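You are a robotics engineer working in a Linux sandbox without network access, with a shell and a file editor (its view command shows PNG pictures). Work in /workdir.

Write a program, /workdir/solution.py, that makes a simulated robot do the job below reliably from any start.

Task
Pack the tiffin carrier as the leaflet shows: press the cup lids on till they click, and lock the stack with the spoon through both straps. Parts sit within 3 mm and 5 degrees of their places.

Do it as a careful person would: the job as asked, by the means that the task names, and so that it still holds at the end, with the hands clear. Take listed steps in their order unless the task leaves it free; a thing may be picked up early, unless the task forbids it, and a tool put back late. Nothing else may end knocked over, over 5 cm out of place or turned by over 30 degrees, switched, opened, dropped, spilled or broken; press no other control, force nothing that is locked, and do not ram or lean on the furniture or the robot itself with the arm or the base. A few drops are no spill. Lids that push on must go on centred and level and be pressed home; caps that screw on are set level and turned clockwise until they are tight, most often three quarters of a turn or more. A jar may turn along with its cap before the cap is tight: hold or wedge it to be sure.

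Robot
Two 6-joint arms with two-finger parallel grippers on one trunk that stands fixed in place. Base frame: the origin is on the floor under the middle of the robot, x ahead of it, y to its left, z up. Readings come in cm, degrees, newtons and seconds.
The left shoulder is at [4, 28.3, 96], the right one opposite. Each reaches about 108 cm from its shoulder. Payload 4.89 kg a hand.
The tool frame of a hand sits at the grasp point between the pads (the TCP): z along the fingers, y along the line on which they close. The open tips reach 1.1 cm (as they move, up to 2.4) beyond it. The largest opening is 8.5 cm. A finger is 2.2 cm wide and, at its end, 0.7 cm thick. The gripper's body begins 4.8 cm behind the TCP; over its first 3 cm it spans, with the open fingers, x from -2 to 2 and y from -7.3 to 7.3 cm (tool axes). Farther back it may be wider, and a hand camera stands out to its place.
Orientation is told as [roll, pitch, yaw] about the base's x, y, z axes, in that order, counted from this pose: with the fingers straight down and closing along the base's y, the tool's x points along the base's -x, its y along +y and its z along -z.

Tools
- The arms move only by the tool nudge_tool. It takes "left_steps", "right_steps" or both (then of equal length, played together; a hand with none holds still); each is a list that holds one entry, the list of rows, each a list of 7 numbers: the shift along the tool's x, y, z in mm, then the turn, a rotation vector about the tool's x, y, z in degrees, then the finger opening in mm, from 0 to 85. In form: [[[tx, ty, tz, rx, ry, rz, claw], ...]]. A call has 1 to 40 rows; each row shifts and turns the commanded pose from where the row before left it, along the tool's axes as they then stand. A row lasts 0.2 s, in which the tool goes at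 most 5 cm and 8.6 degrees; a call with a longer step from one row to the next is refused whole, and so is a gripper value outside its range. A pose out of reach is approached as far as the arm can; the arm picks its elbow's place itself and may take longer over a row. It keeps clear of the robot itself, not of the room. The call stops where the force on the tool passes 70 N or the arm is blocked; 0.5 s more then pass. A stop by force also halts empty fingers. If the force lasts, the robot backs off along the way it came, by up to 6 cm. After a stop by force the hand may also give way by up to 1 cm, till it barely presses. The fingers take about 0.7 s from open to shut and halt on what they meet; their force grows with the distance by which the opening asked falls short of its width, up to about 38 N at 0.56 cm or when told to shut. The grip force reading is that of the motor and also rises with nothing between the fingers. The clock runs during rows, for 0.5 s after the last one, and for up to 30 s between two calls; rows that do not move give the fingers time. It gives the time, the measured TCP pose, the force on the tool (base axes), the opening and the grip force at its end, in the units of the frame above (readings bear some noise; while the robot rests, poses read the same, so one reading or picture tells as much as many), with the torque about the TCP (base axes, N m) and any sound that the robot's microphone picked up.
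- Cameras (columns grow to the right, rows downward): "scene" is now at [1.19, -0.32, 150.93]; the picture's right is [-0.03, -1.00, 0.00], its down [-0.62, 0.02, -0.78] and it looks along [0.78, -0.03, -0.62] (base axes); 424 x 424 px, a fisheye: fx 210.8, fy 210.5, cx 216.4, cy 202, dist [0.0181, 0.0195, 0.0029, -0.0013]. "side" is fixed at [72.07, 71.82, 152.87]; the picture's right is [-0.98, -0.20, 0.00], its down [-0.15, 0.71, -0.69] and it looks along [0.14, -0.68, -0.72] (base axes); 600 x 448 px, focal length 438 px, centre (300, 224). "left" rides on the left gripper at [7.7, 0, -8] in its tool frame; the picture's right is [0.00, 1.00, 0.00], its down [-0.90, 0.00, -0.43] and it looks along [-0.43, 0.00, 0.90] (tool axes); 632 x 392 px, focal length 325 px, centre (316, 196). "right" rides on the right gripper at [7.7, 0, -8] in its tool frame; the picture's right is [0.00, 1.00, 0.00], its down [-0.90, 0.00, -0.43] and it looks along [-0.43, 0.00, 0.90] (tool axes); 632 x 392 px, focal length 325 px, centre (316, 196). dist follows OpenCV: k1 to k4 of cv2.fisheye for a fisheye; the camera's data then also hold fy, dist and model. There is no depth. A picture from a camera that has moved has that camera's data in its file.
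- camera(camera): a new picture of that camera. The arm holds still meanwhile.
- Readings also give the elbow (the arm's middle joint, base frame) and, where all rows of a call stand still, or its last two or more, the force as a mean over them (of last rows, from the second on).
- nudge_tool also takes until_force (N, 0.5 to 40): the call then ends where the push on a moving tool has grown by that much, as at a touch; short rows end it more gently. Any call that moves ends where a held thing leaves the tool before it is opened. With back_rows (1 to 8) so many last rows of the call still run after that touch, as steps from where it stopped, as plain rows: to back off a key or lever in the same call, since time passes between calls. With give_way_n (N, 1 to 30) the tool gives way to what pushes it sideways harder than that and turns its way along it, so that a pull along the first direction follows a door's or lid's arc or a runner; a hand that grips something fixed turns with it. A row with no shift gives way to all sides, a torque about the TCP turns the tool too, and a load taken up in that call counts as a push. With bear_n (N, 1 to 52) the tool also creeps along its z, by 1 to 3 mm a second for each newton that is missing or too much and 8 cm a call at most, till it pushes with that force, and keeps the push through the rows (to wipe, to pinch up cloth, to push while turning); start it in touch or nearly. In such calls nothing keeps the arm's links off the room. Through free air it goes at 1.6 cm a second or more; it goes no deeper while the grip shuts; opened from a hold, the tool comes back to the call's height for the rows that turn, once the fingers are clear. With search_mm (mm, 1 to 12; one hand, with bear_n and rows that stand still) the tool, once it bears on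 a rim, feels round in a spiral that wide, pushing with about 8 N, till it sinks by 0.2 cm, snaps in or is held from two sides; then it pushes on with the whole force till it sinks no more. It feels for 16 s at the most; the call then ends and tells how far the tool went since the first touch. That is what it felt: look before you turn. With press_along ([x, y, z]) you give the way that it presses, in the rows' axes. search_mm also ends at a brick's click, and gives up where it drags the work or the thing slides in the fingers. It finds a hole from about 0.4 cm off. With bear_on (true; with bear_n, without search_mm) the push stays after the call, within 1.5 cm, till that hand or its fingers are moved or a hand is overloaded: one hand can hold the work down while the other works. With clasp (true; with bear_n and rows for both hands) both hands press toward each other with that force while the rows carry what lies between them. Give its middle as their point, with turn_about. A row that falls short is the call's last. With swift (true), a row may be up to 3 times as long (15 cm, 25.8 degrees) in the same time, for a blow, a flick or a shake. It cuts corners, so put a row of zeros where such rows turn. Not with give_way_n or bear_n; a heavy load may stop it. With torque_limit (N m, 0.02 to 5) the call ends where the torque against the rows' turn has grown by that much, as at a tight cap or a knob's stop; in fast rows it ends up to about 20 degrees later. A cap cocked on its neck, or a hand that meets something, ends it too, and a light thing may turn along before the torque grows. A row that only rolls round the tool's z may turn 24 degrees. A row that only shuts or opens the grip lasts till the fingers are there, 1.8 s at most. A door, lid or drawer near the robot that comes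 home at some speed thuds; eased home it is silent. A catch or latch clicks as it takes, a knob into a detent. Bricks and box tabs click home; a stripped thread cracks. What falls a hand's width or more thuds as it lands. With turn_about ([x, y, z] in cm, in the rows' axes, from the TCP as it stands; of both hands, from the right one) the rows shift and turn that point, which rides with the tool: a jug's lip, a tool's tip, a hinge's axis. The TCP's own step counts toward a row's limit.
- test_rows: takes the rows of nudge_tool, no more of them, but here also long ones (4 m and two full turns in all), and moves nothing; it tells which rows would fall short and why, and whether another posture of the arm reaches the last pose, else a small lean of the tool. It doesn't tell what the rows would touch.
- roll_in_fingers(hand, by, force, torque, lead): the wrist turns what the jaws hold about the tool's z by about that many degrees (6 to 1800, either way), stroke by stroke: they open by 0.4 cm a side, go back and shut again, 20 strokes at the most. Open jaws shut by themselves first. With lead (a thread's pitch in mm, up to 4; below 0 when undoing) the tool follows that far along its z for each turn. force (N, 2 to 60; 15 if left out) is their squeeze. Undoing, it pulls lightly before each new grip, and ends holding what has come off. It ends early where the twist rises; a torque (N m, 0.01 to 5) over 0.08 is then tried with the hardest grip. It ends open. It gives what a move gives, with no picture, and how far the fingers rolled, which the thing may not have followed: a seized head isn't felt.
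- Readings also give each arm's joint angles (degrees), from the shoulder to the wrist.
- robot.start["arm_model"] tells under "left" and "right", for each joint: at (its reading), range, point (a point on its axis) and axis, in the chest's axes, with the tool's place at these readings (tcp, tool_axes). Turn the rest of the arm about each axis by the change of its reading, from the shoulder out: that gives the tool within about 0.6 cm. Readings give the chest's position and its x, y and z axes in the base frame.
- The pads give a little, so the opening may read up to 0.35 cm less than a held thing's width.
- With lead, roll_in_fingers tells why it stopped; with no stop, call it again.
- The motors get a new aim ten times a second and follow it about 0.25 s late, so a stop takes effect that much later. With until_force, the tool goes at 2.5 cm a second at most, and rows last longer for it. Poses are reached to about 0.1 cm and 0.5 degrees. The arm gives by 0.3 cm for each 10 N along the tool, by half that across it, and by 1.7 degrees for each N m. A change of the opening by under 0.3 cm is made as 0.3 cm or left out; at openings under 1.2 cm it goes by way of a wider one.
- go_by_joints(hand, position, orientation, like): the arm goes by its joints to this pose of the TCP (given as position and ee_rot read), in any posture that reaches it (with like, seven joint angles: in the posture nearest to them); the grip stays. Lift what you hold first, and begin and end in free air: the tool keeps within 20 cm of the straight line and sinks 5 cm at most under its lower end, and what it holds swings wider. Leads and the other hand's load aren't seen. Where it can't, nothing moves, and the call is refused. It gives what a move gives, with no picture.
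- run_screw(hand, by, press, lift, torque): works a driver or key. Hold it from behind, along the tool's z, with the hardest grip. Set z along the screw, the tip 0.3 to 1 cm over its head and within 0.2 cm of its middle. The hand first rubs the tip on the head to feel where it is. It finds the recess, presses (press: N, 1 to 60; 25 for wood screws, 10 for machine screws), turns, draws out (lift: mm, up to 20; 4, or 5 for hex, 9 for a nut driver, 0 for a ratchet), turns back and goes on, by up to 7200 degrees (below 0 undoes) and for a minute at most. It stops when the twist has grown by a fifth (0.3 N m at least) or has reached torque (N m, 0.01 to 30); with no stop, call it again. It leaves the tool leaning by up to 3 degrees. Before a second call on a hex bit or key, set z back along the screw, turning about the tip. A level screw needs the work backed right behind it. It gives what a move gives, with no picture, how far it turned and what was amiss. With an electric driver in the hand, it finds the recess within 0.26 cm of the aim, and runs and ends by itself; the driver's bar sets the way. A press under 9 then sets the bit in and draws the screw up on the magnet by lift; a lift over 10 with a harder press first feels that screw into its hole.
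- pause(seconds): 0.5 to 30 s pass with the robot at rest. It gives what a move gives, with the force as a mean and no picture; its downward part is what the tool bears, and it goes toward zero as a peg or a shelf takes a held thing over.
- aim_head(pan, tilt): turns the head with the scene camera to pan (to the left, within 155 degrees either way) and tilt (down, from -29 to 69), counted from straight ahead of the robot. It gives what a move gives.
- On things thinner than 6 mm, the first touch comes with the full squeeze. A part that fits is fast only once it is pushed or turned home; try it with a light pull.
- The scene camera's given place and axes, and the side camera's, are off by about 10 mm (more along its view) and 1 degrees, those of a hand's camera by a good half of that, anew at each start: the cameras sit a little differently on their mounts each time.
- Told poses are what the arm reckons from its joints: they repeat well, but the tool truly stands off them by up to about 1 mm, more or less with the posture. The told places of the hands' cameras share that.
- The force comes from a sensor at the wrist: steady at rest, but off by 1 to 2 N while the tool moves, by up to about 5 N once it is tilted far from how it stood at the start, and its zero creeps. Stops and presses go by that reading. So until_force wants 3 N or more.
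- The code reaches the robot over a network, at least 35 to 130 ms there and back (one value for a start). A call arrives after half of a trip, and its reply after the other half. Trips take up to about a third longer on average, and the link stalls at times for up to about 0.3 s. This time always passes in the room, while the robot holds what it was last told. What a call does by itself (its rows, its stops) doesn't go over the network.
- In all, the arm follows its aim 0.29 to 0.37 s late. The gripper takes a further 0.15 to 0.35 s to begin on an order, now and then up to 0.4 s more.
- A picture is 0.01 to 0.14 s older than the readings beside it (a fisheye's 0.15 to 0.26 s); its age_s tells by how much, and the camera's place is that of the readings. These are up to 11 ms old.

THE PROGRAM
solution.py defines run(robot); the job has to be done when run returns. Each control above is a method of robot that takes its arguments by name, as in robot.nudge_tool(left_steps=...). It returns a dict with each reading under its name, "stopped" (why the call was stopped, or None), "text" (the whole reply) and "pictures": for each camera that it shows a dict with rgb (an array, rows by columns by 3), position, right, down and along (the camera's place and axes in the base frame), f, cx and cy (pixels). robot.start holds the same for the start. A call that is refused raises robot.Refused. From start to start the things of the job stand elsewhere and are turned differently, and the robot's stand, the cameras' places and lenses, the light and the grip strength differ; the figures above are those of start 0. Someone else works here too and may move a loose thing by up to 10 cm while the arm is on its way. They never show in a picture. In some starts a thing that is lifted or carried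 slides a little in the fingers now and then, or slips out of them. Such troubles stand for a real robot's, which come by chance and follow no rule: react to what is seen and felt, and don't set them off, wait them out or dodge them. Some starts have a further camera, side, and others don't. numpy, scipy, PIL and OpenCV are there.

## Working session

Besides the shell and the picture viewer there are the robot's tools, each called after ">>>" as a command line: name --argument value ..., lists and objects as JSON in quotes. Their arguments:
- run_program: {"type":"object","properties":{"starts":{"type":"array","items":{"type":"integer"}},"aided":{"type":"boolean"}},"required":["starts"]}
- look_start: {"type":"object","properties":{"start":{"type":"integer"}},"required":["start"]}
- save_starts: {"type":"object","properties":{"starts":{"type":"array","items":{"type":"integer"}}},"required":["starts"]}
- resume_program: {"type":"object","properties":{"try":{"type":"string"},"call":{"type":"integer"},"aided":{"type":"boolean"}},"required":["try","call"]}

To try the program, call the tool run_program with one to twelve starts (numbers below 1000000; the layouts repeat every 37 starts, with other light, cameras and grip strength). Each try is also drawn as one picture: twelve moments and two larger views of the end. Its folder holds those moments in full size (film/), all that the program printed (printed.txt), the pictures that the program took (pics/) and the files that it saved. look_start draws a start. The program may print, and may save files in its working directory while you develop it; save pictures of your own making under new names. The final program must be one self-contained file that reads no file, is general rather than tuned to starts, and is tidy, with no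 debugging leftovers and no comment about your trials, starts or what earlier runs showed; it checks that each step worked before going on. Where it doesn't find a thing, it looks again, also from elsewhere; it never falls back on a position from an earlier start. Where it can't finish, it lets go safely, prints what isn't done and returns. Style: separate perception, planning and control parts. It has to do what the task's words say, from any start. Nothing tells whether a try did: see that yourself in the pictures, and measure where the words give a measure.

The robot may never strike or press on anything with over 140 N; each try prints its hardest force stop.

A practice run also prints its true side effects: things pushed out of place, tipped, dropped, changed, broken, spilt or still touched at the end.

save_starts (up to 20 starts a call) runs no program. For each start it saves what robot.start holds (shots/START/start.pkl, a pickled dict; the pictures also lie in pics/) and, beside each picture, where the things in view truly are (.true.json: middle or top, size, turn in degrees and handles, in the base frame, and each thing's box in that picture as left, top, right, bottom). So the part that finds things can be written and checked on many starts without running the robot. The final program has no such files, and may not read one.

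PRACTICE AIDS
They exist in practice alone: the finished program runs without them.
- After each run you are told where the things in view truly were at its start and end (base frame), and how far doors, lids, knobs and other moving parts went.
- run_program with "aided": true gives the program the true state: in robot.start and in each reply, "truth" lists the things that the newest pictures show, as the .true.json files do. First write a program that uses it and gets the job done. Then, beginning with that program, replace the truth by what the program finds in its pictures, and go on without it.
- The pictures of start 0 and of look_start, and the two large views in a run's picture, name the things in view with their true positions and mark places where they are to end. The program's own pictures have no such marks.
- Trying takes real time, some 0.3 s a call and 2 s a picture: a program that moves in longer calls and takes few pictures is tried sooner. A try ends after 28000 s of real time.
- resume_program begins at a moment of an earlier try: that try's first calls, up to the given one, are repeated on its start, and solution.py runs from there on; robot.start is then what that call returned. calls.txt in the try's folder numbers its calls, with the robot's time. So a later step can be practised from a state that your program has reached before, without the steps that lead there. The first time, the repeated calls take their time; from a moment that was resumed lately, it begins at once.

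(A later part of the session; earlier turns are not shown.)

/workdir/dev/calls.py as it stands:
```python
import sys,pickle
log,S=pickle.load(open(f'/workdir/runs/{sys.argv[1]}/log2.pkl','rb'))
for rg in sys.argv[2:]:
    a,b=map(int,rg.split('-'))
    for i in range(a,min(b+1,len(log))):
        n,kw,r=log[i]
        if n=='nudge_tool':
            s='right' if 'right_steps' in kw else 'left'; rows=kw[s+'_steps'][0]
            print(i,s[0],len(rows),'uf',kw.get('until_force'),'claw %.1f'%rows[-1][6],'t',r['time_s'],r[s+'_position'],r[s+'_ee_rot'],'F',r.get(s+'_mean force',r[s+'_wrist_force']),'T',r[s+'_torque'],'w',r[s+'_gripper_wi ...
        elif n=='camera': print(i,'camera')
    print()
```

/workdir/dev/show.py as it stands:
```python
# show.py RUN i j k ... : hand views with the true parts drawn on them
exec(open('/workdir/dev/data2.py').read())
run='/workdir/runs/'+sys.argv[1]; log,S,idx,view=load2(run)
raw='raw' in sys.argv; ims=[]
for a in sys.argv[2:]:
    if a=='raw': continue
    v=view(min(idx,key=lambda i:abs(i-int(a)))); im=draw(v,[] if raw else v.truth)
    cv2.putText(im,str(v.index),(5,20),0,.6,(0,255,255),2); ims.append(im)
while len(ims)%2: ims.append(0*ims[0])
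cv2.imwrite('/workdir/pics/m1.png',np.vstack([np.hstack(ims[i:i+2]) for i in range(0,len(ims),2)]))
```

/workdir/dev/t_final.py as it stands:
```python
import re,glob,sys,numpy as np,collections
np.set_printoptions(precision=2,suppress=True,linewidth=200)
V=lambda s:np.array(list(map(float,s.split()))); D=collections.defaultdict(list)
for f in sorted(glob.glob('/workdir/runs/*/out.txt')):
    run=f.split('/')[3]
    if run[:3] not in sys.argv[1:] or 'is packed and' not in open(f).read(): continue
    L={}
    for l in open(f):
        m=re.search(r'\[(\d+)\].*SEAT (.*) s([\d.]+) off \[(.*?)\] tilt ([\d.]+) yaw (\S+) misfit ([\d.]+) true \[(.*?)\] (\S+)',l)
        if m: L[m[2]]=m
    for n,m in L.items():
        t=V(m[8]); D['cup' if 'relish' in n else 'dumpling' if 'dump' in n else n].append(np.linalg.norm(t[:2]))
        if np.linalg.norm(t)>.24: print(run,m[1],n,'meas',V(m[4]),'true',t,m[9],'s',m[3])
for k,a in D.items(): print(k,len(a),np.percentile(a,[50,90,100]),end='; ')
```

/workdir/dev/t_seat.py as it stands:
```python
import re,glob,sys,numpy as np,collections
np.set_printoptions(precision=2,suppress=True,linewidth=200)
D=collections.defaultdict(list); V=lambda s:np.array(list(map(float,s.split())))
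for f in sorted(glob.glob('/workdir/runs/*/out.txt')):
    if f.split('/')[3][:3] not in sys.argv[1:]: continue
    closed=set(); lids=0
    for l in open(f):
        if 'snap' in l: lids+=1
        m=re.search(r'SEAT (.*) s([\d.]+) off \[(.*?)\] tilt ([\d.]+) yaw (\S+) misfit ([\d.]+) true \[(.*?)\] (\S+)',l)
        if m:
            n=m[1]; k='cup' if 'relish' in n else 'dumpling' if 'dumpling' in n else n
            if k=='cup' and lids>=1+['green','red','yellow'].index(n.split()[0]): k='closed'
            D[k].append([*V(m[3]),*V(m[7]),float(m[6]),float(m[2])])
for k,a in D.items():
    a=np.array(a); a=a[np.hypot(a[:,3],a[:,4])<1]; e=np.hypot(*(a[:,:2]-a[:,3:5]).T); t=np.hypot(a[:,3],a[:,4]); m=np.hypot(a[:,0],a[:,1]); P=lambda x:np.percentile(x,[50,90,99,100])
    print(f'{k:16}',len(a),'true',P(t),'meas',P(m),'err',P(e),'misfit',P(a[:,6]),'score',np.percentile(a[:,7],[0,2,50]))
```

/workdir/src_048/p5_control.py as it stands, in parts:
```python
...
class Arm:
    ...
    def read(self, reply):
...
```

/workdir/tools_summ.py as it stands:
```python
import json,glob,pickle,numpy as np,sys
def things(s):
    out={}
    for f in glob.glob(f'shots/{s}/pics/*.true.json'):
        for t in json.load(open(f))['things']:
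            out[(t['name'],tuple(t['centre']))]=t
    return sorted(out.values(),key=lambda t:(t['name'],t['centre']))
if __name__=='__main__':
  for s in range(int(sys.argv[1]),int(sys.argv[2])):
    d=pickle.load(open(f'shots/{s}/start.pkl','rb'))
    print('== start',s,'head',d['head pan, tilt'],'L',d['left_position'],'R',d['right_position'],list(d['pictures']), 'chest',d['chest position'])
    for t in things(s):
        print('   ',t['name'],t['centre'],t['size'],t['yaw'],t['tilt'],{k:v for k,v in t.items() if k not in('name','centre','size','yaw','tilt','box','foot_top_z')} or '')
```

```bash
cd /workdir; cat src/p5_control.py; cat dev/trace.py
```

```text
# ======================================================================================
# Control
# ======================================================================================

MOST_ROWS, STILL = 40, np.zeros(6)


class Setback(Exception):
    """Something went wrong that a fresh look and another try may put right."""


class NoWay(Setback):
    """The arm can't get to where it should go."""


def rows_through(poses):
    """Steps in mm and degrees from pose to pose. The robot works in tenths, so each makes up for the last."""
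    rows, reached, units = [], poses[0], np.array([10, 10, 10, 1, 1, 1])
    for goal in poses[1:]:
        rows.append(np.round(units * step_of(inverse(reached) @ goal), 1))
        reached = nudged(reached, rows[-1] / units)
    return rows


class Arm:
    """One arm with its hand and camera. Poses are in the frame in which its pictures are told."""

    def __init__(self, robot, side):
        self.robot, self.side, self.lens = robot, side, Lens()
        self.claw = WIDE_OPEN  # the opening asked for
        self.held = None  # the part between the fingers, with its pose in the tool frame
        self.as_taken = None  # that pose when the fingers closed
        self.least_width = 0.0  # below which the fingers have lost it
        self.way_out = []  # poses that lead back into free air
        self.bias = np.zeros(3)  # of the tool's reading against the camera's
        self.heard = ""
        self.read(robot.start)

    def read(self, reply):
        def own(name):
            return reply[f"{self.side}_{name}"]

        axes = Rotation.from_euler("xyz", own("ee_rot"), degrees=True).as_matrix() @ FINGERS_DOWN
        self.pose, self.width = pose(own("position") - self.bias, axes), own("gripper_width")
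        self.force = np.array(reply.get(f"{self.side}_mean force", own("wrist_force")))
        self.heard += str(reply.get("heard", ""))

    @property
    def place(self):
        return place_of(self.pose)

    def short_of(self, seat):
        """How far the held part is out along the seat's x."""
        return place_of(inverse(seat) @ self.pose @ self.held.pose)[0]

    def look(self):
        """A new view, in which the held part is measured too."""
        picture = self.robot.camera(camera=self.side)["pictures"][self.side]
        self.lens.note(picture, shifted(self.pose, self.bias))
        view = View(picture, self.lens, self.width)
        self.bias += self.place - place_of(view.tool)
        self.pose = view.tool
        if self.held:
            view.held = seen_in_hand(self.held, view)
            self.held.pose = inverse(view.tool) @ view.held.pose
        return view

    def send(self, rows, **options):
        """Run rows of six numbers at the present opening. Gives the reason if they were cut short."""
        rows = [[*map(float, row), 10.0 * self.claw] for row in rows]
        reply = self.robot.nudge_tool(**{f"{self.side}_steps": [rows]}, **options)
        self.read(reply)
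        if self.held and self.width < self.least_width:
            name, self.held = self.held.shape.name, None
            raise Setback(f"the {name} slipped out of the fingers")
        return reply["stopped"] or ""

    def go(self, corners, stride, turn, **options):
        """Go along straight legs. Tells whether a touch ended it.

        A soft part is at times reported lost while it is still held, so that alone ends nothing.
        """
        for corner in corners:
            for _ in range(10):
                rows = rows_through(path_through(self.side, [self.pose, corner], stride, turn))
                stop = self.send([*rows, STILL, STILL][:MOST_ROWS], **options)
                if (stop or len(rows) <= MOST_ROWS) and "left the tool" not in stop:
                    break
            if stop:
                return True
        return False

    def move(self, corners):
        """Go briskly through free air."""
        if self.go(corners, 3.0 if self.held else 4.5, 8.3) or norm(self.place - place_of(corners[-1])) > 1:
            raise NoWay("the arm was held up on its way")

    def feel(self, corners, force, stride):
        """Go slowly, up to a touch with this force. Tells whether there was one."""
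        return self.go(corners, stride, 4 * stride + 1, until_force=force)

    def creep(self, corners, force=6.0):
        """Go slowly where there is little room and nothing should be touched."""
        if self.feel(corners, force, 0.5):
            raise Setback("the hand touched something")

    def wait(self, rows=3):
        self.send([STILL] * rows)

    def set_claw(self, opening):
        if opening != self.claw:
            self.claw = opening
            self.wait(1)

    def take_hold(self, part, grip, grasp):
        """Close the fingers, gently if the part is soft, and check that it is between them."""
        opening = self.claw
        if grip.squeeze:
            for margin in (0.68, 0.34):
                self.set_claw(grip.squeeze + margin)
        self.set_claw(grip.squeeze)
        for _ in range(4):
            self.wait(2)
            if abs(self.width - grip.width) < 0.25:
                break
        else:
            self.set_claw(opening)
            raise Setback(f"the fingers didn't close on the {part.shape.name}")
        self.as_taken, self.least_width = inverse(grasp), 0.0 if grip.squeeze else self.width - 0.2
        self.held = replace(part, pose=self.as_taken)

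    def let_go(self):
        """Gives the part that was held, at the pose where it was let go."""
        part, self.held = replace(self.held, pose=self.pose @ self.held.pose), None
        self.set_claw(GRIPS[part.shape].release)
        self.wait(2)
        return part

    def lower(self, goal, rim=0.0):
        """Feel the held part down, with care at the height of a rim that it may catch on.

        Tells how far above the goal it came to rest.
        """
        def height():
            return self.place[2] - place_of(goal)[2]

        quick, slow, free = (5.0, 0.4), (4.0, 0.08), self.force[2]
        stages = [(height(), *quick), *([(rim + 0.4, *quick), (rim - 0.5, *slow)] if rim else []), (0.9, *quick),
                  (0.0, 3.0, 0.08) if self.held.shape is DUMPLING else (-0.5, *slow)]
        for level, force, stride in stages:
            if level <= height():
                if self.feel([shifted(goal, level * UP)], force, stride) or self.force[2] > free + 1.5:
                    break
        return height()

    def press_till_snap(self):
        """Push straight down, harder each time. Tells whether a snap was heard."""
        for force in (22.0, 28.0, 34.0):
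            self.feel([shifted(self.pose, -1.9 * UP)], force, 0.05)
            if "snap" in self.heard:
                return True
        return False

    def withdraw(self):
        """Back out into free air the way the hand came."""
        while self.way_out:
            if place_of(self.way_out[0])[2] > self.place[2] - 0.5:
                self.creep(self.way_out[:1], force=9.0)
            self.way_out.pop(0)


# ---- dev only
import time as _t, traceback as _tb, contextlib as _cl, pickle as _pk
np.set_printoptions(precision=2,suppress=True,linewidth=220)
_NAMES={'frame':'tiffin frame','stack':'tiffin frame','spoon':'locking spoon','threaded spoon':'locking spoon','lid':'relish cup lid','cover':'tiffin cover','divider':'tiffin divider','dumpling':'fried dumpling','deep tin':'deep tiffin tin','flatbread tin':'flatbread tin','cup':'relish cup','closed cup':'relish cup','handle':'tiffin handle','lying cup':'relish cup','upturned cup':'relish cup','upturned lid':'relish cup lid','lying handle':'tiffin handle'}
_SHAPES={v.name:v for v in list(globals().values()) if isinstance(v,Shape)}
_RESUME=None; _RESUMES={}
class _Rec:
    def __init__(s,robot):
        s._r=robot; s.start=robot.start; s.Refused=robot.Refused; s.log=[('start',{},robot.start)]; s.truth=robot.start.get('truth') or []; s.t0=_t.time(); s.time=0
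    def __getattr__(s,n):
        f=getattr(s._r,n)
        def g(**kw):
            r=f(**kw); s.time=r.get('time_s',s.time)
            if r.get('truth') and n=='camera': s.truth=r['truth']
            q=dict(r); q['pictures']={k:{**p,'rgb':None} for k,p in r.get('pictures',{}).items()}
            s.log.append((n,kw,q))
            if r.get('stopped') and 'by as much as was asked' not in r['stopped'] or r.get('heard'): _say('   REPLY',(r.get('stopped') or '')[:130],r.get('heard',''))
            return r
        return g
def _say(*a): print(f'[{len(_R.log)-1}]',*a,flush=True)
def _true(part,truth=None):
    c=[t for t in (truth or _R.truth) if t['name']==_NAMES.get(part.shape.name)]
    if not c: return None
    t=min(c,key=lambda t:norm(np.array(t['centre'])-part.middle)); c=np.array(t['centre'],float); c[2]-=t['size'][2]/2
    if 'spoon' in part.shape.name: c[2]+=.5
    if part.shape is DIVIDER: c=c-1.35*heading(t['yaw']+90)
    return c,t['yaw'],t['tilt']
def _err(part):
    t=_true(part); s=f'{part.shape.name} s{part.score:.2f} tilt {tilt_of(part.pose):.1f}'
    if t is None or norm(part.place-t[0])>4: return s+f' at {part.place}'
    per=part.shape.period or (180 if part.shape.name=='stack' else 0)
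    return s+f'/{t[2]} err {part.place-t[0]}'+(f' yaw {wrapped(yaw_of(part.pose)-t[1],per):.1f}' if per else '')
def _wrap(cls,name,before=None,after=None):
    f=getattr(cls,name,None)
    if f is None: return
    def g(s,*a,**k):
        m=before(s,*a,**k) if before else None
        r=f(s,*a,**k)
        if after: after(s,r,m,*a,**k)
        return r
    setattr(cls,name,g)
def _state(j):
    sc=j.scene; P=lambda p:(p.shape.name,p.pose.tolist(),float(p.score),float(p.redness))
    _S.append((len(_R.log)-1,dict(boards=[b.pose.tolist() for b in sc.boards],loose=[P(p) for p in sc.loose],stack=sc.stack and sc.stack.pose.tolist(),packed={s.name:P(p) for s,p in sc.packed.items()},done=[s.name for s in sc.done],
        arms={k:(a.lens.correction.tolist(),a.lens.told_mount.tolist(),a.bias.tolist(),float(a.claw)) for k,a in j.arms.items()},ready=j.ready,busy=j.busy.side),{k:(a.lens.correction,0) for k,a in j.arms.items()}))
    _pk.dump((_R.log,_S),open('log2.pkl','wb'))
def _restore(j,r,m,robot):
    global _J; _J=j
    d=_RESUME
    if not d: return
    ST={s.name:s for s in STEPS}; P=lambda t:Part(_SHAPES[t[0]],np.array(t[1]),t[2],t[3])
    j.scene=sc=Scene([Part(b,np.array(T)) for b,T in zip(BOARDS,d['boards'])]); sc.loose=[P(t) for t in d['loose']]; j.origin=sc.table
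    sc.done=[ST[n] for n in d['done']]; sc.packed={ST[n]:P(t) for n,t in d['packed'].items()}
    if d['stack']:
        sc.stack=Part(FRAME,np.array(d['stack']))
        for s in sc.done[1:]:
            if s.shape.radius>6: sc.stack.shape=joined('stack',sc.stack.shape,s.shape,s.seat,period=180,rests=[0],doubts=FRAME.doubts,least_score=FRAME.least_score)
    for k,(c,z,b,claw) in d['arms'].items():
        a=j.arms[k]; a.lens.correction,a.bias,a.claw=np.array(c),np.array(b),claw; a.read(robot.start); a.lens.told_mount,a.lens.count=(np.array(z) if z else MOUNT),100
    j.ready,j.busy=d['ready'],j.arms[d['busy']]
_S=[]
def _insp(j,r,m,*a):
    sc=j.scene; t0=_true(sc.stack)
    for st,p in sc.packed.items():
        e=inverse(sc.stack.pose@st.seat)@p.pose; t=_true(p); tr=''
        if t and t0:
            F=level_pose(t0[0],yaw_of(sc.stack.pose)+wrapped(t0[1]-yaw_of(sc.stack.pose),180)); tr=f'true {apply(inverse(F@st.seat),t[0])} {t[2]}'
        _say(f'  SEAT {st.name} s{p.score:.2f} off {place_of(e)} tilt {tilt_of(e):.1f} yaw {wrapped(yaw_of(e),p.shape.period or .001):.1f} misfit {misfit(p,sc.seat_of(st)):.2f}',tr)
_wrap(Job,'__init__',after=_restore)
_wrap(Job,'survey',after=lambda j,r,m:_RESUME or _say('survey missing',[s.name for s in j.scene.missing()],[round(float(b.score),2) for b in j.scene.boards],'\n   ',{k:step_of(a.lens.correction) for k,a in j.arms.items()},'\n   ',' '.join(f'{p.shape.name}:{p.score:.2f}/{tilt_of(p.pose):.0f}' for p in j.scene.loose)))
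_wrap(Job,'grasp',before=lambda j,p,plan:_say(f'PICK {p.shape.name} {p.place} {plan.side} slant {180-tilt_of(plan.grasp):.0f} merit {plan.merit:.2f} t={_t.time()-_R.t0:.0f} sim={_R.time:.0f}'))
_wrap(Job,'follow',after=lambda j,r,m,p,v,*a:_say('   follow',len(v),r,_err(p),_RAW[0]) if len(v)==2 or not r else None)
_fit=fit
def fit(part,views,freedom,*a,**k):
    r=_fit(part,views,freedom,*a,**k)
    if list(freedom[:3])==[1,1,.3]: _say('   stack',len(views),_err(r))
    elif list(freedom[:3])==[2,2,.1] or (part.shape.name!='stack' and len(views)==3 and freedom[2]==2 and k=={} and len(a)==2): _RAW[0]=f'raw s{r.score:.2f} z {r.place[2]:.2f} t {tilt_of(r.pose):.1f}'
    return r
_RAW=['']
_wrap(Job,'find_stack',after=lambda j,r,m:_say('FOUND STACK',_err(j.scene.stack)))
_wrap(Arm,'feel',after=lambda a,r,m,c,f,s:s==.07 and _say('   thread hit',r,f'short {a.short_of(_J.scene.seat_of(LOCK)):.2f}',(a.place-place_of(c[0])),'tip',apply(inverse(_J.scene.seat_of(LOCK))@a.pose@a.held.pose,TIP*X)[1:],'F',a.force))
_complete,_survey=Job.complete,Job.survey
Job.complete=lambda j,t:None if t[-1] in j.scene.done else _complete(j,t)
Job.survey=lambda j:None if j.scene else _survey(j)
_wrap(Arm,'look',before=lambda a:a.held and a.held.pose.copy(),after=lambda a,v,m:a.held and _say('   held',_err(v.held),'moved',step_of(a.held.pose@inverse(m))))
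_wrap(Arm,'lower',after=lambda a,r,m,goal,*k:_say(f'   lowered {r:.2f} miss {a.place-place_of(goal)} F {a.force} w {a.width}'))
_wrap(Job,'inspect',after=_insp)
_wrap(Job,'take_stock',after=lambda j,r,m:(_state(j),_say('  stock')))
_wrap(Job,'look_over',before=lambda j,spot,t:_say('look over',spot,[s.name for s in j.scene.missing()]),after=lambda j,r,m,*a:_say('   now missing',[s.name for s in j.scene.missing()],_err(j.scene.loose[-1]) if j.scene.loose else ''))
_run=run
def run(robot):
    global _R,_RESUME
    _R=_Rec(robot); t=robot.start.get('time_s',1e9)
    if _RESUMES and t>0: _RESUME=_RESUMES[min(_RESUMES,key=lambda k:abs(k-t))]
    with open('out.txt','w') as f, _cl.redirect_stdout(f):
        try: _run(_R)
        except Exception: print(_tb.format_exc())
        _say(f'END t={_t.time()-_R.t0:.0f} cpu={_t.process_time():.0f} sim={_R.time:.0f}')
    _pk.dump((_R.log,_S),open('log2.pkl','wb'))
    print(''.join(l for l in open('out.txt') if l.startswith(('Setback','Stopped','The ','Traceback')))[-600:])
```

```bash
cd /workdir; OMP_NUM_THREADS=1 python3 dev/show.py 051_start109 341 348 357 360 raw; OMP_NUM_THREADS=1 python3 dev/calls.py 051_start109 322-331 | cut -c1-220
```

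```text
322 l 3 uf None claw 0.0 t 782.8 [63.75, -14.06, 99.95] [0.2, -0.2, -69.3] F [0.15, -0.64, -0.87] T [0.04, 0.03, 0.01] w 0.36 gf 36.7  
323 camera
324 l 3 uf 6.0 claw 0.0 t 784.3 [63.77, -14.07, 100.2] [-0.1, 0.5, -69.8] F [-0.1, -0.32, -0.7] T [0.06, 0.07, 0.0] w 0.36 gf 36.8  
325 l 40 uf 5.0 claw 0.0 t 793.0 [63.66, -14.11, 90.47] [-0.5, 0.1, -69.8] F [0.1, -0.2, -0.5] T [0.01, 0.08, 0.0] w 0.36 gf 36.5  
326 l 6 uf 5.0 claw 0.0 t 794.9 [63.72, -14.03, 89.66] [-0.4, 0.5, -69.8] F [0.04, -0.31, -0.64] T [0.03, 0.06, 0.01] w 0.36 gf 36.5  
327 camera
328 l 3 uf 5.0 claw 0.0 t 796.4 [63.72, -14.03, 89.7] [-0.1, 0.3, -69.3] F [-0.37, -0.11, -0.65] T [-0.02, 0.01, -0.01] w 0.36 gf 36.8  
329 l 9 uf 5.0 claw 0.0 t 798.9 [63.68, -14.1, 87.04] [-0.2, 0.3, -69.8] F [0.02, -0.45, -0.4] T [0.02, 0.08, 0.01] w 0.36 gf 37.0  
330 l 20 uf 4.0 claw 0.0 t 802.0 [63.74, -14.11, 86.47] [0.0, 0.1, -69.8] F [-0.2, -0.4, 1.0] T [0.07, -0.02, -0.01] w 0.36 gf 37.0 in row 12 (left hand): the force on the tool changed by as muc 
331 l 1 uf None claw 16.0 t 803.2 [63.75, -14.11, 86.47] [-0.4, 0.3, -69.8] F [-0.17, -0.37, 1.01] T [0.05, 0.01, -0.01] w 1.6 gf 0.1  
```

View /workdir/pics/m1.png

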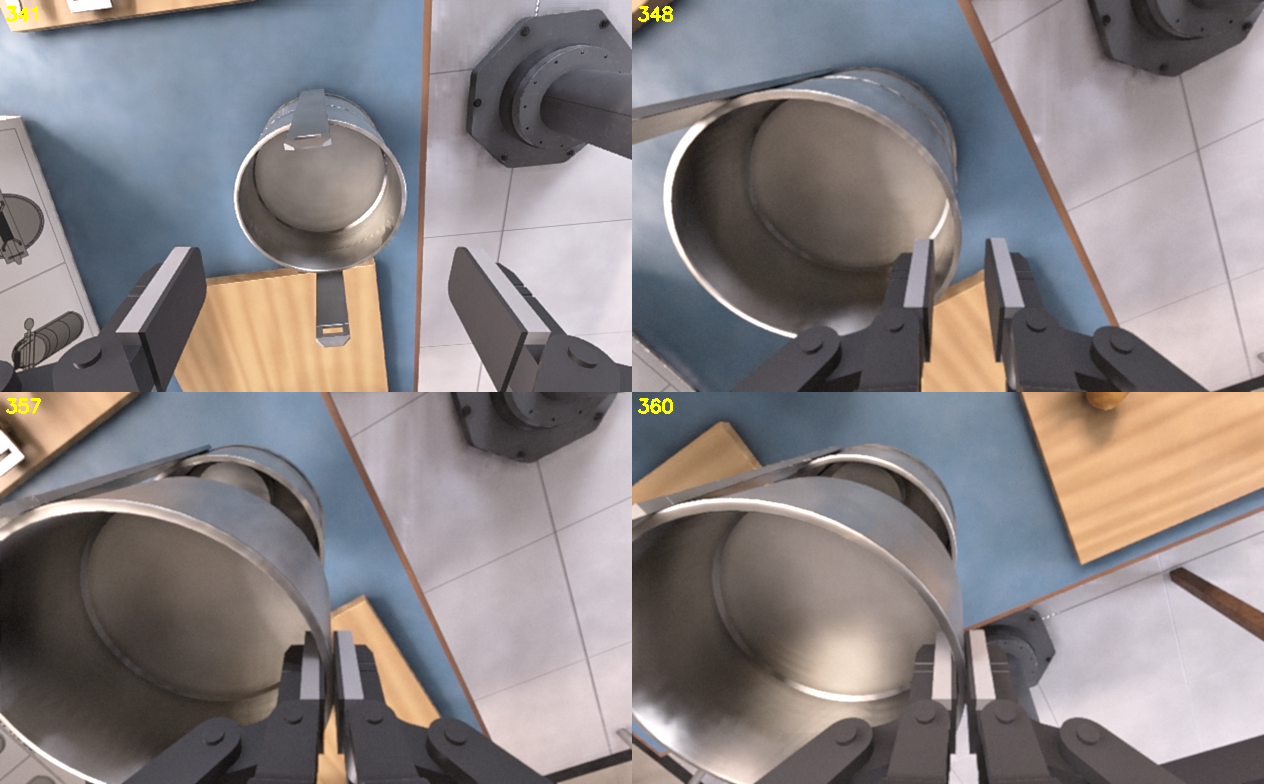

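```bash
cd /workdir; cat > dev/t_moved.py <<'E'
import glob,re,sys
for d in sorted(glob.glob('/workdir/runs/0[2-9]*')):
    try: L=open(d+'/out.txt').read().splitlines()
    except Exception: continue
    picks=[]
    for i,l in enumerate(L):
        if 'PICK' in l: picks.append(re.sub(r'.*PICK (.*?) \[.*',r'\1',l))
        if "carrier isn't where" in l or "frame isn't where" in l:
            print(d.split('/')[-1],len(picks),picks[-1:],l[9:30],'|',L[i-1][:80],'|',L[i+1][:60])
E
python3 dev/t_moved.py; cat dev/t_plan.py; cat dev/data2.py
```

```text
021_start7 20 ['divider'] the carrier isn't whe | Setback: the hand touched something. | Setback: the carrier isn't where it was.
021_start7 20 ['divider'] the carrier isn't whe | Setback: the carrier isn't where it was. | Setback: the carrier isn't where it was.
021_start7 20 ['divider'] the carrier isn't whe | Setback: the carrier isn't where it was. | Setback: the carrier isn't where it was.
021_start7 20 ['divider'] the carrier isn't whe | Setback: the carrier isn't where it was. | Setback: the carrier isn't where it was.
021_start7 20 ['divider'] the carrier isn't whe | Setback: the carrier isn't where it was. | Setback: the carrier isn't where it was.
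021_start7 20 ['divider'] the carrier isn't whe | Setback: the carrier isn't where it was. | Setback: the carrier isn't where it was.
021_start7 20 ['divider'] the carrier isn't whe | Setback: the carrier isn't where it was. | Stopped: too many tries have failed. Not done: divider, dump
022_start8 6 ['lid'] the carrier isn't whe | [205]    held lid s0.43 tilt 0.6 at [73.38 -3.36 94.03] moved [-0.01 -0.01  0.   | [208]    held lid s0.64 tilt 0.2 at [83.49 -7.29 77.55] move
022_start8 6 ['lid'] the carrier isn't whe | [211]    lowered -0.02 miss [-0.03  0.05 -0.02] F [-0.5  0.6  0.2] w 1.37 | Setback: the carrier isn't where it was.
022_start8 6 ['lid'] the carrier isn't whe | Setback: the carrier isn't where it was. | Setback: the carrier isn't where it was.
022_start8 6 ['lid'] the carrier isn't whe | Setback: the carrier isn't where it was. | Setback: the carrier isn't where it was.
022_start8 6 ['lid'] the carrier isn't whe | Setback: the carrier isn't where it was. | Setback: the carrier isn't where it was.
022_start8 6 ['lid'] the carrier isn't whe | Setback: the carrier isn't where it was. | Setback: the carrier isn't where it was.
022_start8 6 ['lid'] the carrier isn't whe | Setback: the carrier isn't where it was. | Setback: the carrier isn't where it was.
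022_start8 6 ['lid'] the carrier isn't whe | Setback: the carrier isn't where it was. | Setback: the carrier isn't where it was.
022_start8 6 ['lid'] the carrier isn't whe | Setback: the carrier isn't where it was. | Setback: the carrier isn't where it was.
022_start8 6 ['lid'] the carrier isn't whe | Setback: the carrier isn't where it was. | Setback: the carrier isn't where it was.
022_start8 6 ['lid'] the carrier isn't whe | Setback: the carrier isn't where it was. | Setback: the carrier isn't where it was.
022_start8 6 ['lid'] the carrier isn't whe | Setback: the carrier isn't where it was. | Setback: the carrier isn't where it was.
022_start8 6 ['lid'] the carrier isn't whe | Setback: the carrier isn't where it was. | Setback: the carrier isn't where it was.
022_start8 6 ['lid'] the carrier isn't whe | Setback: the carrier isn't where it was. | Setback: the carrier isn't where it was.
022_start8 6 ['lid'] the carrier isn't whe | Setback: the carrier isn't where it was. | Stopped: too many tries have failed. Not done: green relish,
029_start5 1 ['frame'] the frame isn't where | [44]    follow 1 False frame s0.64 tilt 0.0 at [86.69 -4.21 74.  ] raw s0.05 z 7 | [45] look over [ 84.11 -10.19  96.02] ['frame']
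031_start0 1 ['spoon'] the carrier isn't whe | [21]    stack 1 stack s0.31 tilt 0.0/0 err [-0.08  0.04  0.09] yaw 0.3 | [26]    held spoon s0.55 tilt 30.1/30 err [-0.1   0.04 -0.03
031_start0 2 ['spoon'] the carrier isn't whe | [78]    stack 1 stack s0.28 tilt 0.0/0 err [-0.07 -0.2   0.08] yaw 0.5 | [83]    held spoon s0.58 tilt 30.2/30 err [-0.06  0.08 -0.13
031_start0 3 ['spoon'] the carrier isn't whe | [135]    stack 1 stack s0.27 tilt 0.0/0 err [-0.    0.08 -0.  ] yaw 0.7 | [140]    held spoon s0.54 tilt 30.0/30 err [-0.06 -0.01 -0.0
031_start0 4 ['spoon'] the carrier isn't whe | [192]    stack 1 stack s0.30 tilt 0.0/0 err [-0.09  0.01  0.02] yaw 1.0 | [197]    held spoon s0.53 tilt 30.1/31 err [-0.17 -0.   -0.0
031_start0 5 ['spoon'] the carrier isn't whe | [249]    stack 1 stack s0.28 tilt 0.0/0 err [-0.03  0.02  0.04] yaw 0.6 | [254]    held spoon s0.57 tilt 30.0/30 err [-0.11  0.01 -0.1
031_start0 6 ['spoon'] the carrier isn't whe | [306]    stack 1 stack s0.28 tilt 0.0/0 err [-0.03 -0.03  0.04] yaw 0.6 | [311]    held spoon s0.58 tilt 30.4/31 err [-0.11  0.05 -0.0
031_start0 7 ['spoon'] the carrier isn't whe | [363]    stack 1 stack s0.32 tilt 0.0/0 err [-0.02  0.01  0.08] yaw 0.6 | [368]    held spoon s0.59 tilt 30.0/30 err [-0.14  0.04 -0.0
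031_start0 8 ['spoon'] the carrier isn't whe | [420]    stack 1 stack s0.28 tilt 0.0/0 err [-0.01 -0.1   0.09] yaw 0.6 | [425]    held spoon s0.57 tilt 29.7/30 err [-0.05  0.02 -0.0
031_start0 9 ['spoon'] the carrier isn't whe | [477]    stack 1 stack s0.28 tilt 0.0/0 err [-0.06  0.08  0.02] yaw 0.8 | [482]    held spoon s0.56 tilt 30.1/30 err [-0.07  0.02 -0.0
033_start0 1 ['spoon'] the carrier isn't whe | [78]    stack 3 stack s0.04 tilt 0.0 at [80.36 -5.68 73.77] | Setback: the carrier can't be found.
038_start16 1 ['frame'] the carrier isn't whe | [64]    stack 3 frame s0.04 tilt 0.0 at [70.26 -4.98 74.06] | [75] FOUND STACK frame s0.00 tilt 0.0/0 err [0.   0.03 0.05]
047_start20 1 ['frame'] the carrier isn't whe | [66]    stack 3 frame s0.04 tilt 0.0 at [69.82 -7.69 73.99] | [77] FOUND STACK frame s0.00 tilt 0.0/0 err [ 0.04 -0.15  0.
047_start24 2 ['deep tin'] the carrier isn't whe | [134]    stack 3 frame s0.15 tilt 0.0/0 err [ 1.57 -1.61 -0.01] yaw -1.3 | [146] FOUND STACK frame s0.00 tilt 0.0/0 err [0.01 0.11 0.05
051_start104 1 ['frame'] the carrier isn't whe | [65]    stack 3 frame s0.04 tilt 0.0 at [75.52  0.47 73.95] | [76] FOUND STACK frame s0.00 tilt 0.0/0 err [-0.07  0.11  0.
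051_start109 10 ['deep tin'] the carrier isn't whe | [357]    stack 1 stack s0.30 tilt 0.0 at [ 69.49 -12.07  74.02] | [360]    held deep tin s0.54 tilt 0.1/1 err [ 0.06 -0.05  0.
exec(open('/workdir/dev/data.py').read())
from tools_summ import things
def true_scene(s):
    d=pickle.load(open(f'/workdir/shots/{s}/start.pkl','rb')); B=find_boards([p for k,p in d['pictures'].items() if k!='side'])
    P=[true_part(t) for t in things(s)]; sp=[p for p in P if p.shape is SPOON][0]
    B[0].pose=level_pose([*(sp.pose@turned(UP,90)@pose([-13.83,-3.5,0]))[:2,3],74],yaw_of(sp.pose)+90)
    sc=Scene(B); sc.loose=P
    for p in P:
        if 10<p.tilt<70:
            b=min(B,key=lambda b:norm(b.place-p.centre)); l=apply(inverse(b.pose),p.centre)[:2]; k=np.argmax(abs(l)/b.shape.surface[:,:2].max(0))
            out=b.pose[:3,k]*np.sign(l[k]); p.pose=pose(p.centre)@turned(np.cross(UP,out),p.tilt)@pose(-p.centre)@p.pose
            p.pose=shifted(p.pose,(74-p.surface[:,2].min())*UP)
    return sc
def say(plan): return 'NONE' if plan is None else f'{plan.side[0]}{slant_of(plan.grasp):.0f}/{plan.merit:.1f}'
def shift(sc,sides,p,spots):
    for spot in spots:
        plan=plan_transfer(sc,sides,p,spot)
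        if plan: p.pose=spot@turned(UP,plan.turn); return say(plan)
    return 'NONE'
def play(sc,sides):
    o=[]; fr=sc.candidates(FOOTING)[0]; spots=free_spots(sc,fr,sc.site)
    if not spots:
        q=min((p for p in sc.loose if p is not fr),key=lambda part:norm(part.surface-place_of(sc.site)).min()); o.append('room:'+shift(sc,sides,q,free_spots(sc,q,q.pose))); spots=free_spots(sc,fr,sc.site)
    o.append('fr:'+shift(sc,sides,fr,spots)); sc.remove(fr); sc.stack=Part(FRAME,level_pose(fr.place,yaw_of(sc.site))); sc.done.append(FOOTING)
    for tier in TIERS[1:]:
        for st in tier:
            if not any(p.shape is st.shape for p in sc.loose): continue
            tg=sc.seat_of(st)@pose(LINED_UP*X*(st is LOCK)) if not st.cup or st.cup in sc.packed else None
            if tg is None: continue
            pre=''
            for k in range(2):
                plans=((p,plan_transfer(sc,sides,p,tg)) for p in sc.candidates(st)); p,plan=next(((p,q) for p,q in plans if q),(sc.candidates(st)[0],None))
                if plan or k: break
                pre='['+shift(sc,sides,p,free_spots(sc,p,p.pose))+']'
            if pre or not plan or plan.merit<.15 or slant_of(plan.grasp)>15 and st is not LOCK: o.append(st.shape.name[:5]+':'+pre+say(plan))
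            sc.remove(p); p.pose=tg
            if st.cup: sc.done.append(st); sc.packed[st.cup].shape=CLOSED_CUP
            elif st is LOCK:
                p.shape=THREADED_SPOON; p.pose=sc.seat_of(st)@pose(1.8*X); sc.packed[st]=p; o.append('home:'+say(plan_transfer(sc,sides,p,sc.seat_of(st))))
            else: sc.packed[st]=p
        sc.finish(tier)
    return o
if __name__=='__main__':
  for s in map(int,sys.argv[1:]):
    t=time.time(); sc=true_scene(s); print(s,*play(sc,['right'] if s==1 else ['left','right']),f'{time.time()-t:.0f}s',flush=True)
exec(open('/workdir/dev/data.py').read())
def load2(run):
    """views of a traced run, with the lenses as they were calibrated"""
    log,S=pickle.load(open(run+'/log2.pkl','rb')); lens={k:Lens() for k in ARM_BASE}
    for k in lens: lens[k].correction=S[-1][2][k][0] if S else np.eye(4)
    for n,kw,r in log:
        if 'right_position' in r: last=r
        if n=='camera' and kw['camera'] in lens:
            k=kw['camera']; lens[k].note(r['pictures'][k],pose(last[k+'_position'],Rotation.from_euler('xyz',last[k+'_ee_rot'],degrees=True).as_matrix()@FINGERS_DOWN))
    files=sorted(f for f in glob.glob(run+'/pics/*.png') if not f.split('/')[-1].startswith('000'))
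    files.sort(key=lambda f:int(f.split('/')[-1].split('_')[0])); idx=[i for i,(n,kw,r) in enumerate(log) if n=='camera']; F=dict(zip(idx,files[-len(idx):]))
    def view(i):
        n,kw,r=log[i]; k=kw['camera']; last=next(q for _,_,q in log[i::-1] if 'right_position' in q)
        p=dict(r['pictures'][k]); p['rgb']=cv2.imread(F[i])[:,:,::-1]; assert k in F[i]
        v=View(p,lens[k],last[k+'_gripper_width']); v.index=i; v.side=k; v.file=F[i]; v.truth=[true_part(t) for t in r.get('truth') or [] if t['name'] in SH]; return v
    return log,S,idx,view
SHAPES={v.name:v for v in list(globals().values()) if isinstance(v,Shape)}
ST={s.name:s for s in STEPS}
def scene_at(S,call):
    d=[s[1] for s in S if s[0]<=call][-1]; P=lambda t:Part(SHAPES[t[0]],np.array(t[1]),t[2],t[3])
    sc=Scene([Part(b,np.array(T)) for b,T in zip(BOARDS,d['boards'])]); sc.loose=[P(t) for t in d['loose']]; sc.frame_missing=False
    sc.done=[ST[n] for n in d['done']]; sc.packed={ST[n]:P(t) for n,t in d['packed'].items()}
    if d['stack']:
        sc.stack=Part(FRAME,np.array(d['stack']))
        for s in sc.done[1:]:
            if s.shape.radius>6: sc.stack.shape=joined('stack',sc.stack.shape,s.shape,s.seat,period=180,rests=[0],doubts=FRAME.doubts,least_score=FRAME.least_score)
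    return sc
```

```bash
cd /workdir; grep -B7 -A6 "touched" runs/051_start111/out.txt | cut -c1-170 | head -60; echo ....; grep -B8 -A3 "had to be put" runs/051_start103/out.txt | cut -c1-170 | head -40; OMP_NUM_THREADS=1 python3 dev/t_seat.py 051; OMP_NUM_THREADS=1 python3 dev/t_final.py 051
```

```text
[121]    stack 2 stack s0.58 tilt 0.0/0 err [-0.08  0.08  0.27] yaw -0.0
[124]    lowered 0.06 miss [ 0.03 -0.03  0.06] F [0.8 0.  0.9] w 4.68
[136]    stack 3 stack s0.55 tilt 0.0/0 err [ 0.05 -0.03  0.28] yaw 0.5
[136]   SEAT green relish s0.77 off [ 0.22 -0.16  0.17] tilt 0.3 yaw -0.0 misfit 0.91 true [ 0.3 -0.   0. ] 0
[136]   stock
[136] PICK cup [83.79 -5.33 75.12] right slant 8 merit -0.19 t=268 sim=315
[141]    follow 2 True cup s0.80 tilt 0.5/0 err [-0.11  0.06  0.22] raw s0.80 z 75.12 t 0.5
Setback: the hand touched something.
[151]    stack 3 stack s0.57 tilt 0.0/0 err [ 0.04 -0.03  0.28] yaw 0.5
[151]   SEAT green relish s0.77 off [ 0.21 -0.16  0.15] tilt 0.5 yaw -0.0 misfit 0.87 true [ 0.3 -0.   0. ] 0
[151] look over [83.76 -5.62 82.65] []
[162]    now missing [] cover s0.62 tilt 0.0/0 err [0.07 0.25 0.  ]
[162]   stock
[162] PICK cup [83.78 -5.31 75.1 ] right slant 8 merit -0.20 t=304 sim=375
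[166]    follow 2 True cup s0.79 tilt 0.7/0 err [-0.11  0.08  0.17] raw s0.79 z 75.07 t 0.7
Setback: the hand touched something.
[176]    stack 3 stack s0.55 tilt 0.0/0 err [ 0.03 -0.01  0.28] yaw 0.5
[176]   SEAT green relish s0.77 off [ 0.18 -0.17  0.15] tilt 1.0 yaw 0.0 misfit 0.83 true [ 0.3 -0.   0. ] 0
[176] look over [83.8  -5.73 82.64] []
[187]    now missing [] cover s0.62 tilt 0.0/0 err [0.07 0.25 0.  ]
[187]   stock
[187] PICK cup [ 75.88 -29.22  75.6 ] right slant 14 merit 0.66 t=359 sim=429
....
[461]   SEAT dumpling 1 s0.58 off [0.06 0.   0.  ] tilt 0.0 yaw -0.0 misfit 0.21 true [ 0.04  0.05 -0.1 ] 0
[461]   SEAT dumpling 2 s0.58 off [-0.03  0.02  0.  ] tilt 0.0 yaw -0.0 misfit 0.14 true [-0.04  0.05 -0.1 ] 0
[461]   stock
[461] PICK dumpling [ 96.62 -39.28  75.6 ] right slant 12 merit 1.25 t=703 sim=1128
[466]    follow 2 True dumpling s0.51 tilt 0.0/0 err [-0.02  0.08  0.  ] raw s0.52 z 75.61 t 0.0
[470]    REPLY stopped in row 1 (right hand): the held thing left the tool; the commanded pose is now the measured one 
[474]    held dumpling s0.51 tilt 0.1/0 err [-0.06  0.05 -0.06] moved [ 0. -0. -0. -0.  0. -0.]
[477]    lowered -0.02 miss [ 0.01 -0.04 -0.02] F [-0.66 -0.34  0.31] w 3.67
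Setback: the dumpling had to be put where it can be gripped.
[488]    stack 3 stack s0.59 tilt 0.0/0 err [-0.11  0.04  0.22] yaw -0.1
[488]   SEAT divider s0.62 off [ 0.07 -0.05  0.06] tilt 0.3 yaw -0.2 misfit 0.29 true [ 0.13 -0.03  0.  ] 0
[488]   SEAT dumpling 1 s0.59 off [ 0.06 -0.    0.  ] tilt 0.0 yaw -0.0 misfit 0.19 true [ 0.04  0.05 -0.1 ] 0
first deep tin   12 true [0.1  0.14 0.14 0.14] meas [0.07 0.11 0.17 0.17] err [0.1  0.12 0.16 0.17] misfit [0.46 0.58 0.62 0.62] score [0.62 0.62 0.67]
cup              140 true [0.12 0.28 0.3  0.3 ] meas [0.07 0.21 0.26 0.27] err [0.09 0.16 0.2  0.23] misfit [0.26 0.7  0.87 0.91] score [0.65 0.69 0.76]
closed           69 true [0.1  0.17 0.22 0.22] meas [0.08 0.16 0.19 0.2 ] err [0.07 0.15 0.18 0.19] misfit [0.25 0.54 0.64 0.68] score [0.55 0.57 0.62]
second deep tin  11 true [0.1  0.14 0.19 0.2 ] meas [0.06 0.12 0.15 0.16] err [0.08 0.14 0.16 0.16] misfit [0.42 0.51 0.66 0.68] score [0.59 0.59 0.64]
divider          42 true [0.06 0.21 0.23 0.23] meas [0.06 0.14 0.16 0.16] err [0.06 0.1  0.12 0.13] misfit [0.26 0.47 0.53 0.54] score [0.57 0.57 0.62]
dumpling         64 true [0.08 0.19 0.26 0.26] meas [0.07 0.15 0.19 0.22] err [0.06 0.1  0.15 0.16] misfit [0.25 0.5  0.63 0.71] score [0.48 0.5  0.57]
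flatbread tin    10 true [0.12 0.14 0.14 0.14] meas [0.09 0.12 0.12 0.12] err [0.06 0.1  0.12 0.12] misfit [0.46 0.51 0.53 0.53] score [0.6  0.6  0.65]
cover            10 true [0.1  0.15 0.19 0.2 ] meas [0.08 0.13 0.17 0.17] err [0.11 0.17 0.19 0.2 ] misfit [0.29 0.44 0.56 0.57] score [0.55 0.55 0.57]
handle           10 true [0.1  0.14 0.14 0.14] meas [0.06 0.1  0.12 0.13] err [0.08 0.14 0.14 0.14] misfit [0.2  0.4  0.43 0.43] score [0.61 0.62 0.67]
spoon            10 true [0.1  0.18 0.22 0.22] meas [0.09 0.12 0.13 0.13] err [0.09 0.13 0.14 0.14] misfit [0.34 0.42 0.44 0.44] score [0.56 0.56 0.59]
051_start100 474 dumpling 2 meas [ 0.16 -0.05 -0.  ] true [ 0.26 -0.05 -0.1 ] 0 s 0.60
051_start106 655 spoon meas [0.05 0.08 0.05] true [0.13 0.18 0.12] 0 s 0.60
first deep tin 10 [0.1  0.14 0.14]; cup 30 [0.1  0.15 0.17]; second deep tin 10 [0.1  0.14 0.14]; divider 10 [0.06 0.21 0.23]; dumpling 30 [0.1  0.17 0.26]; flatbread tin 10 [0.12 0.14 0.14]; cover 10 [0.1  0.15 0.2 ]; handle 10 [0.1  0.14 0.14]; spoon 10 [0.1  0.18 0.22]; 
```

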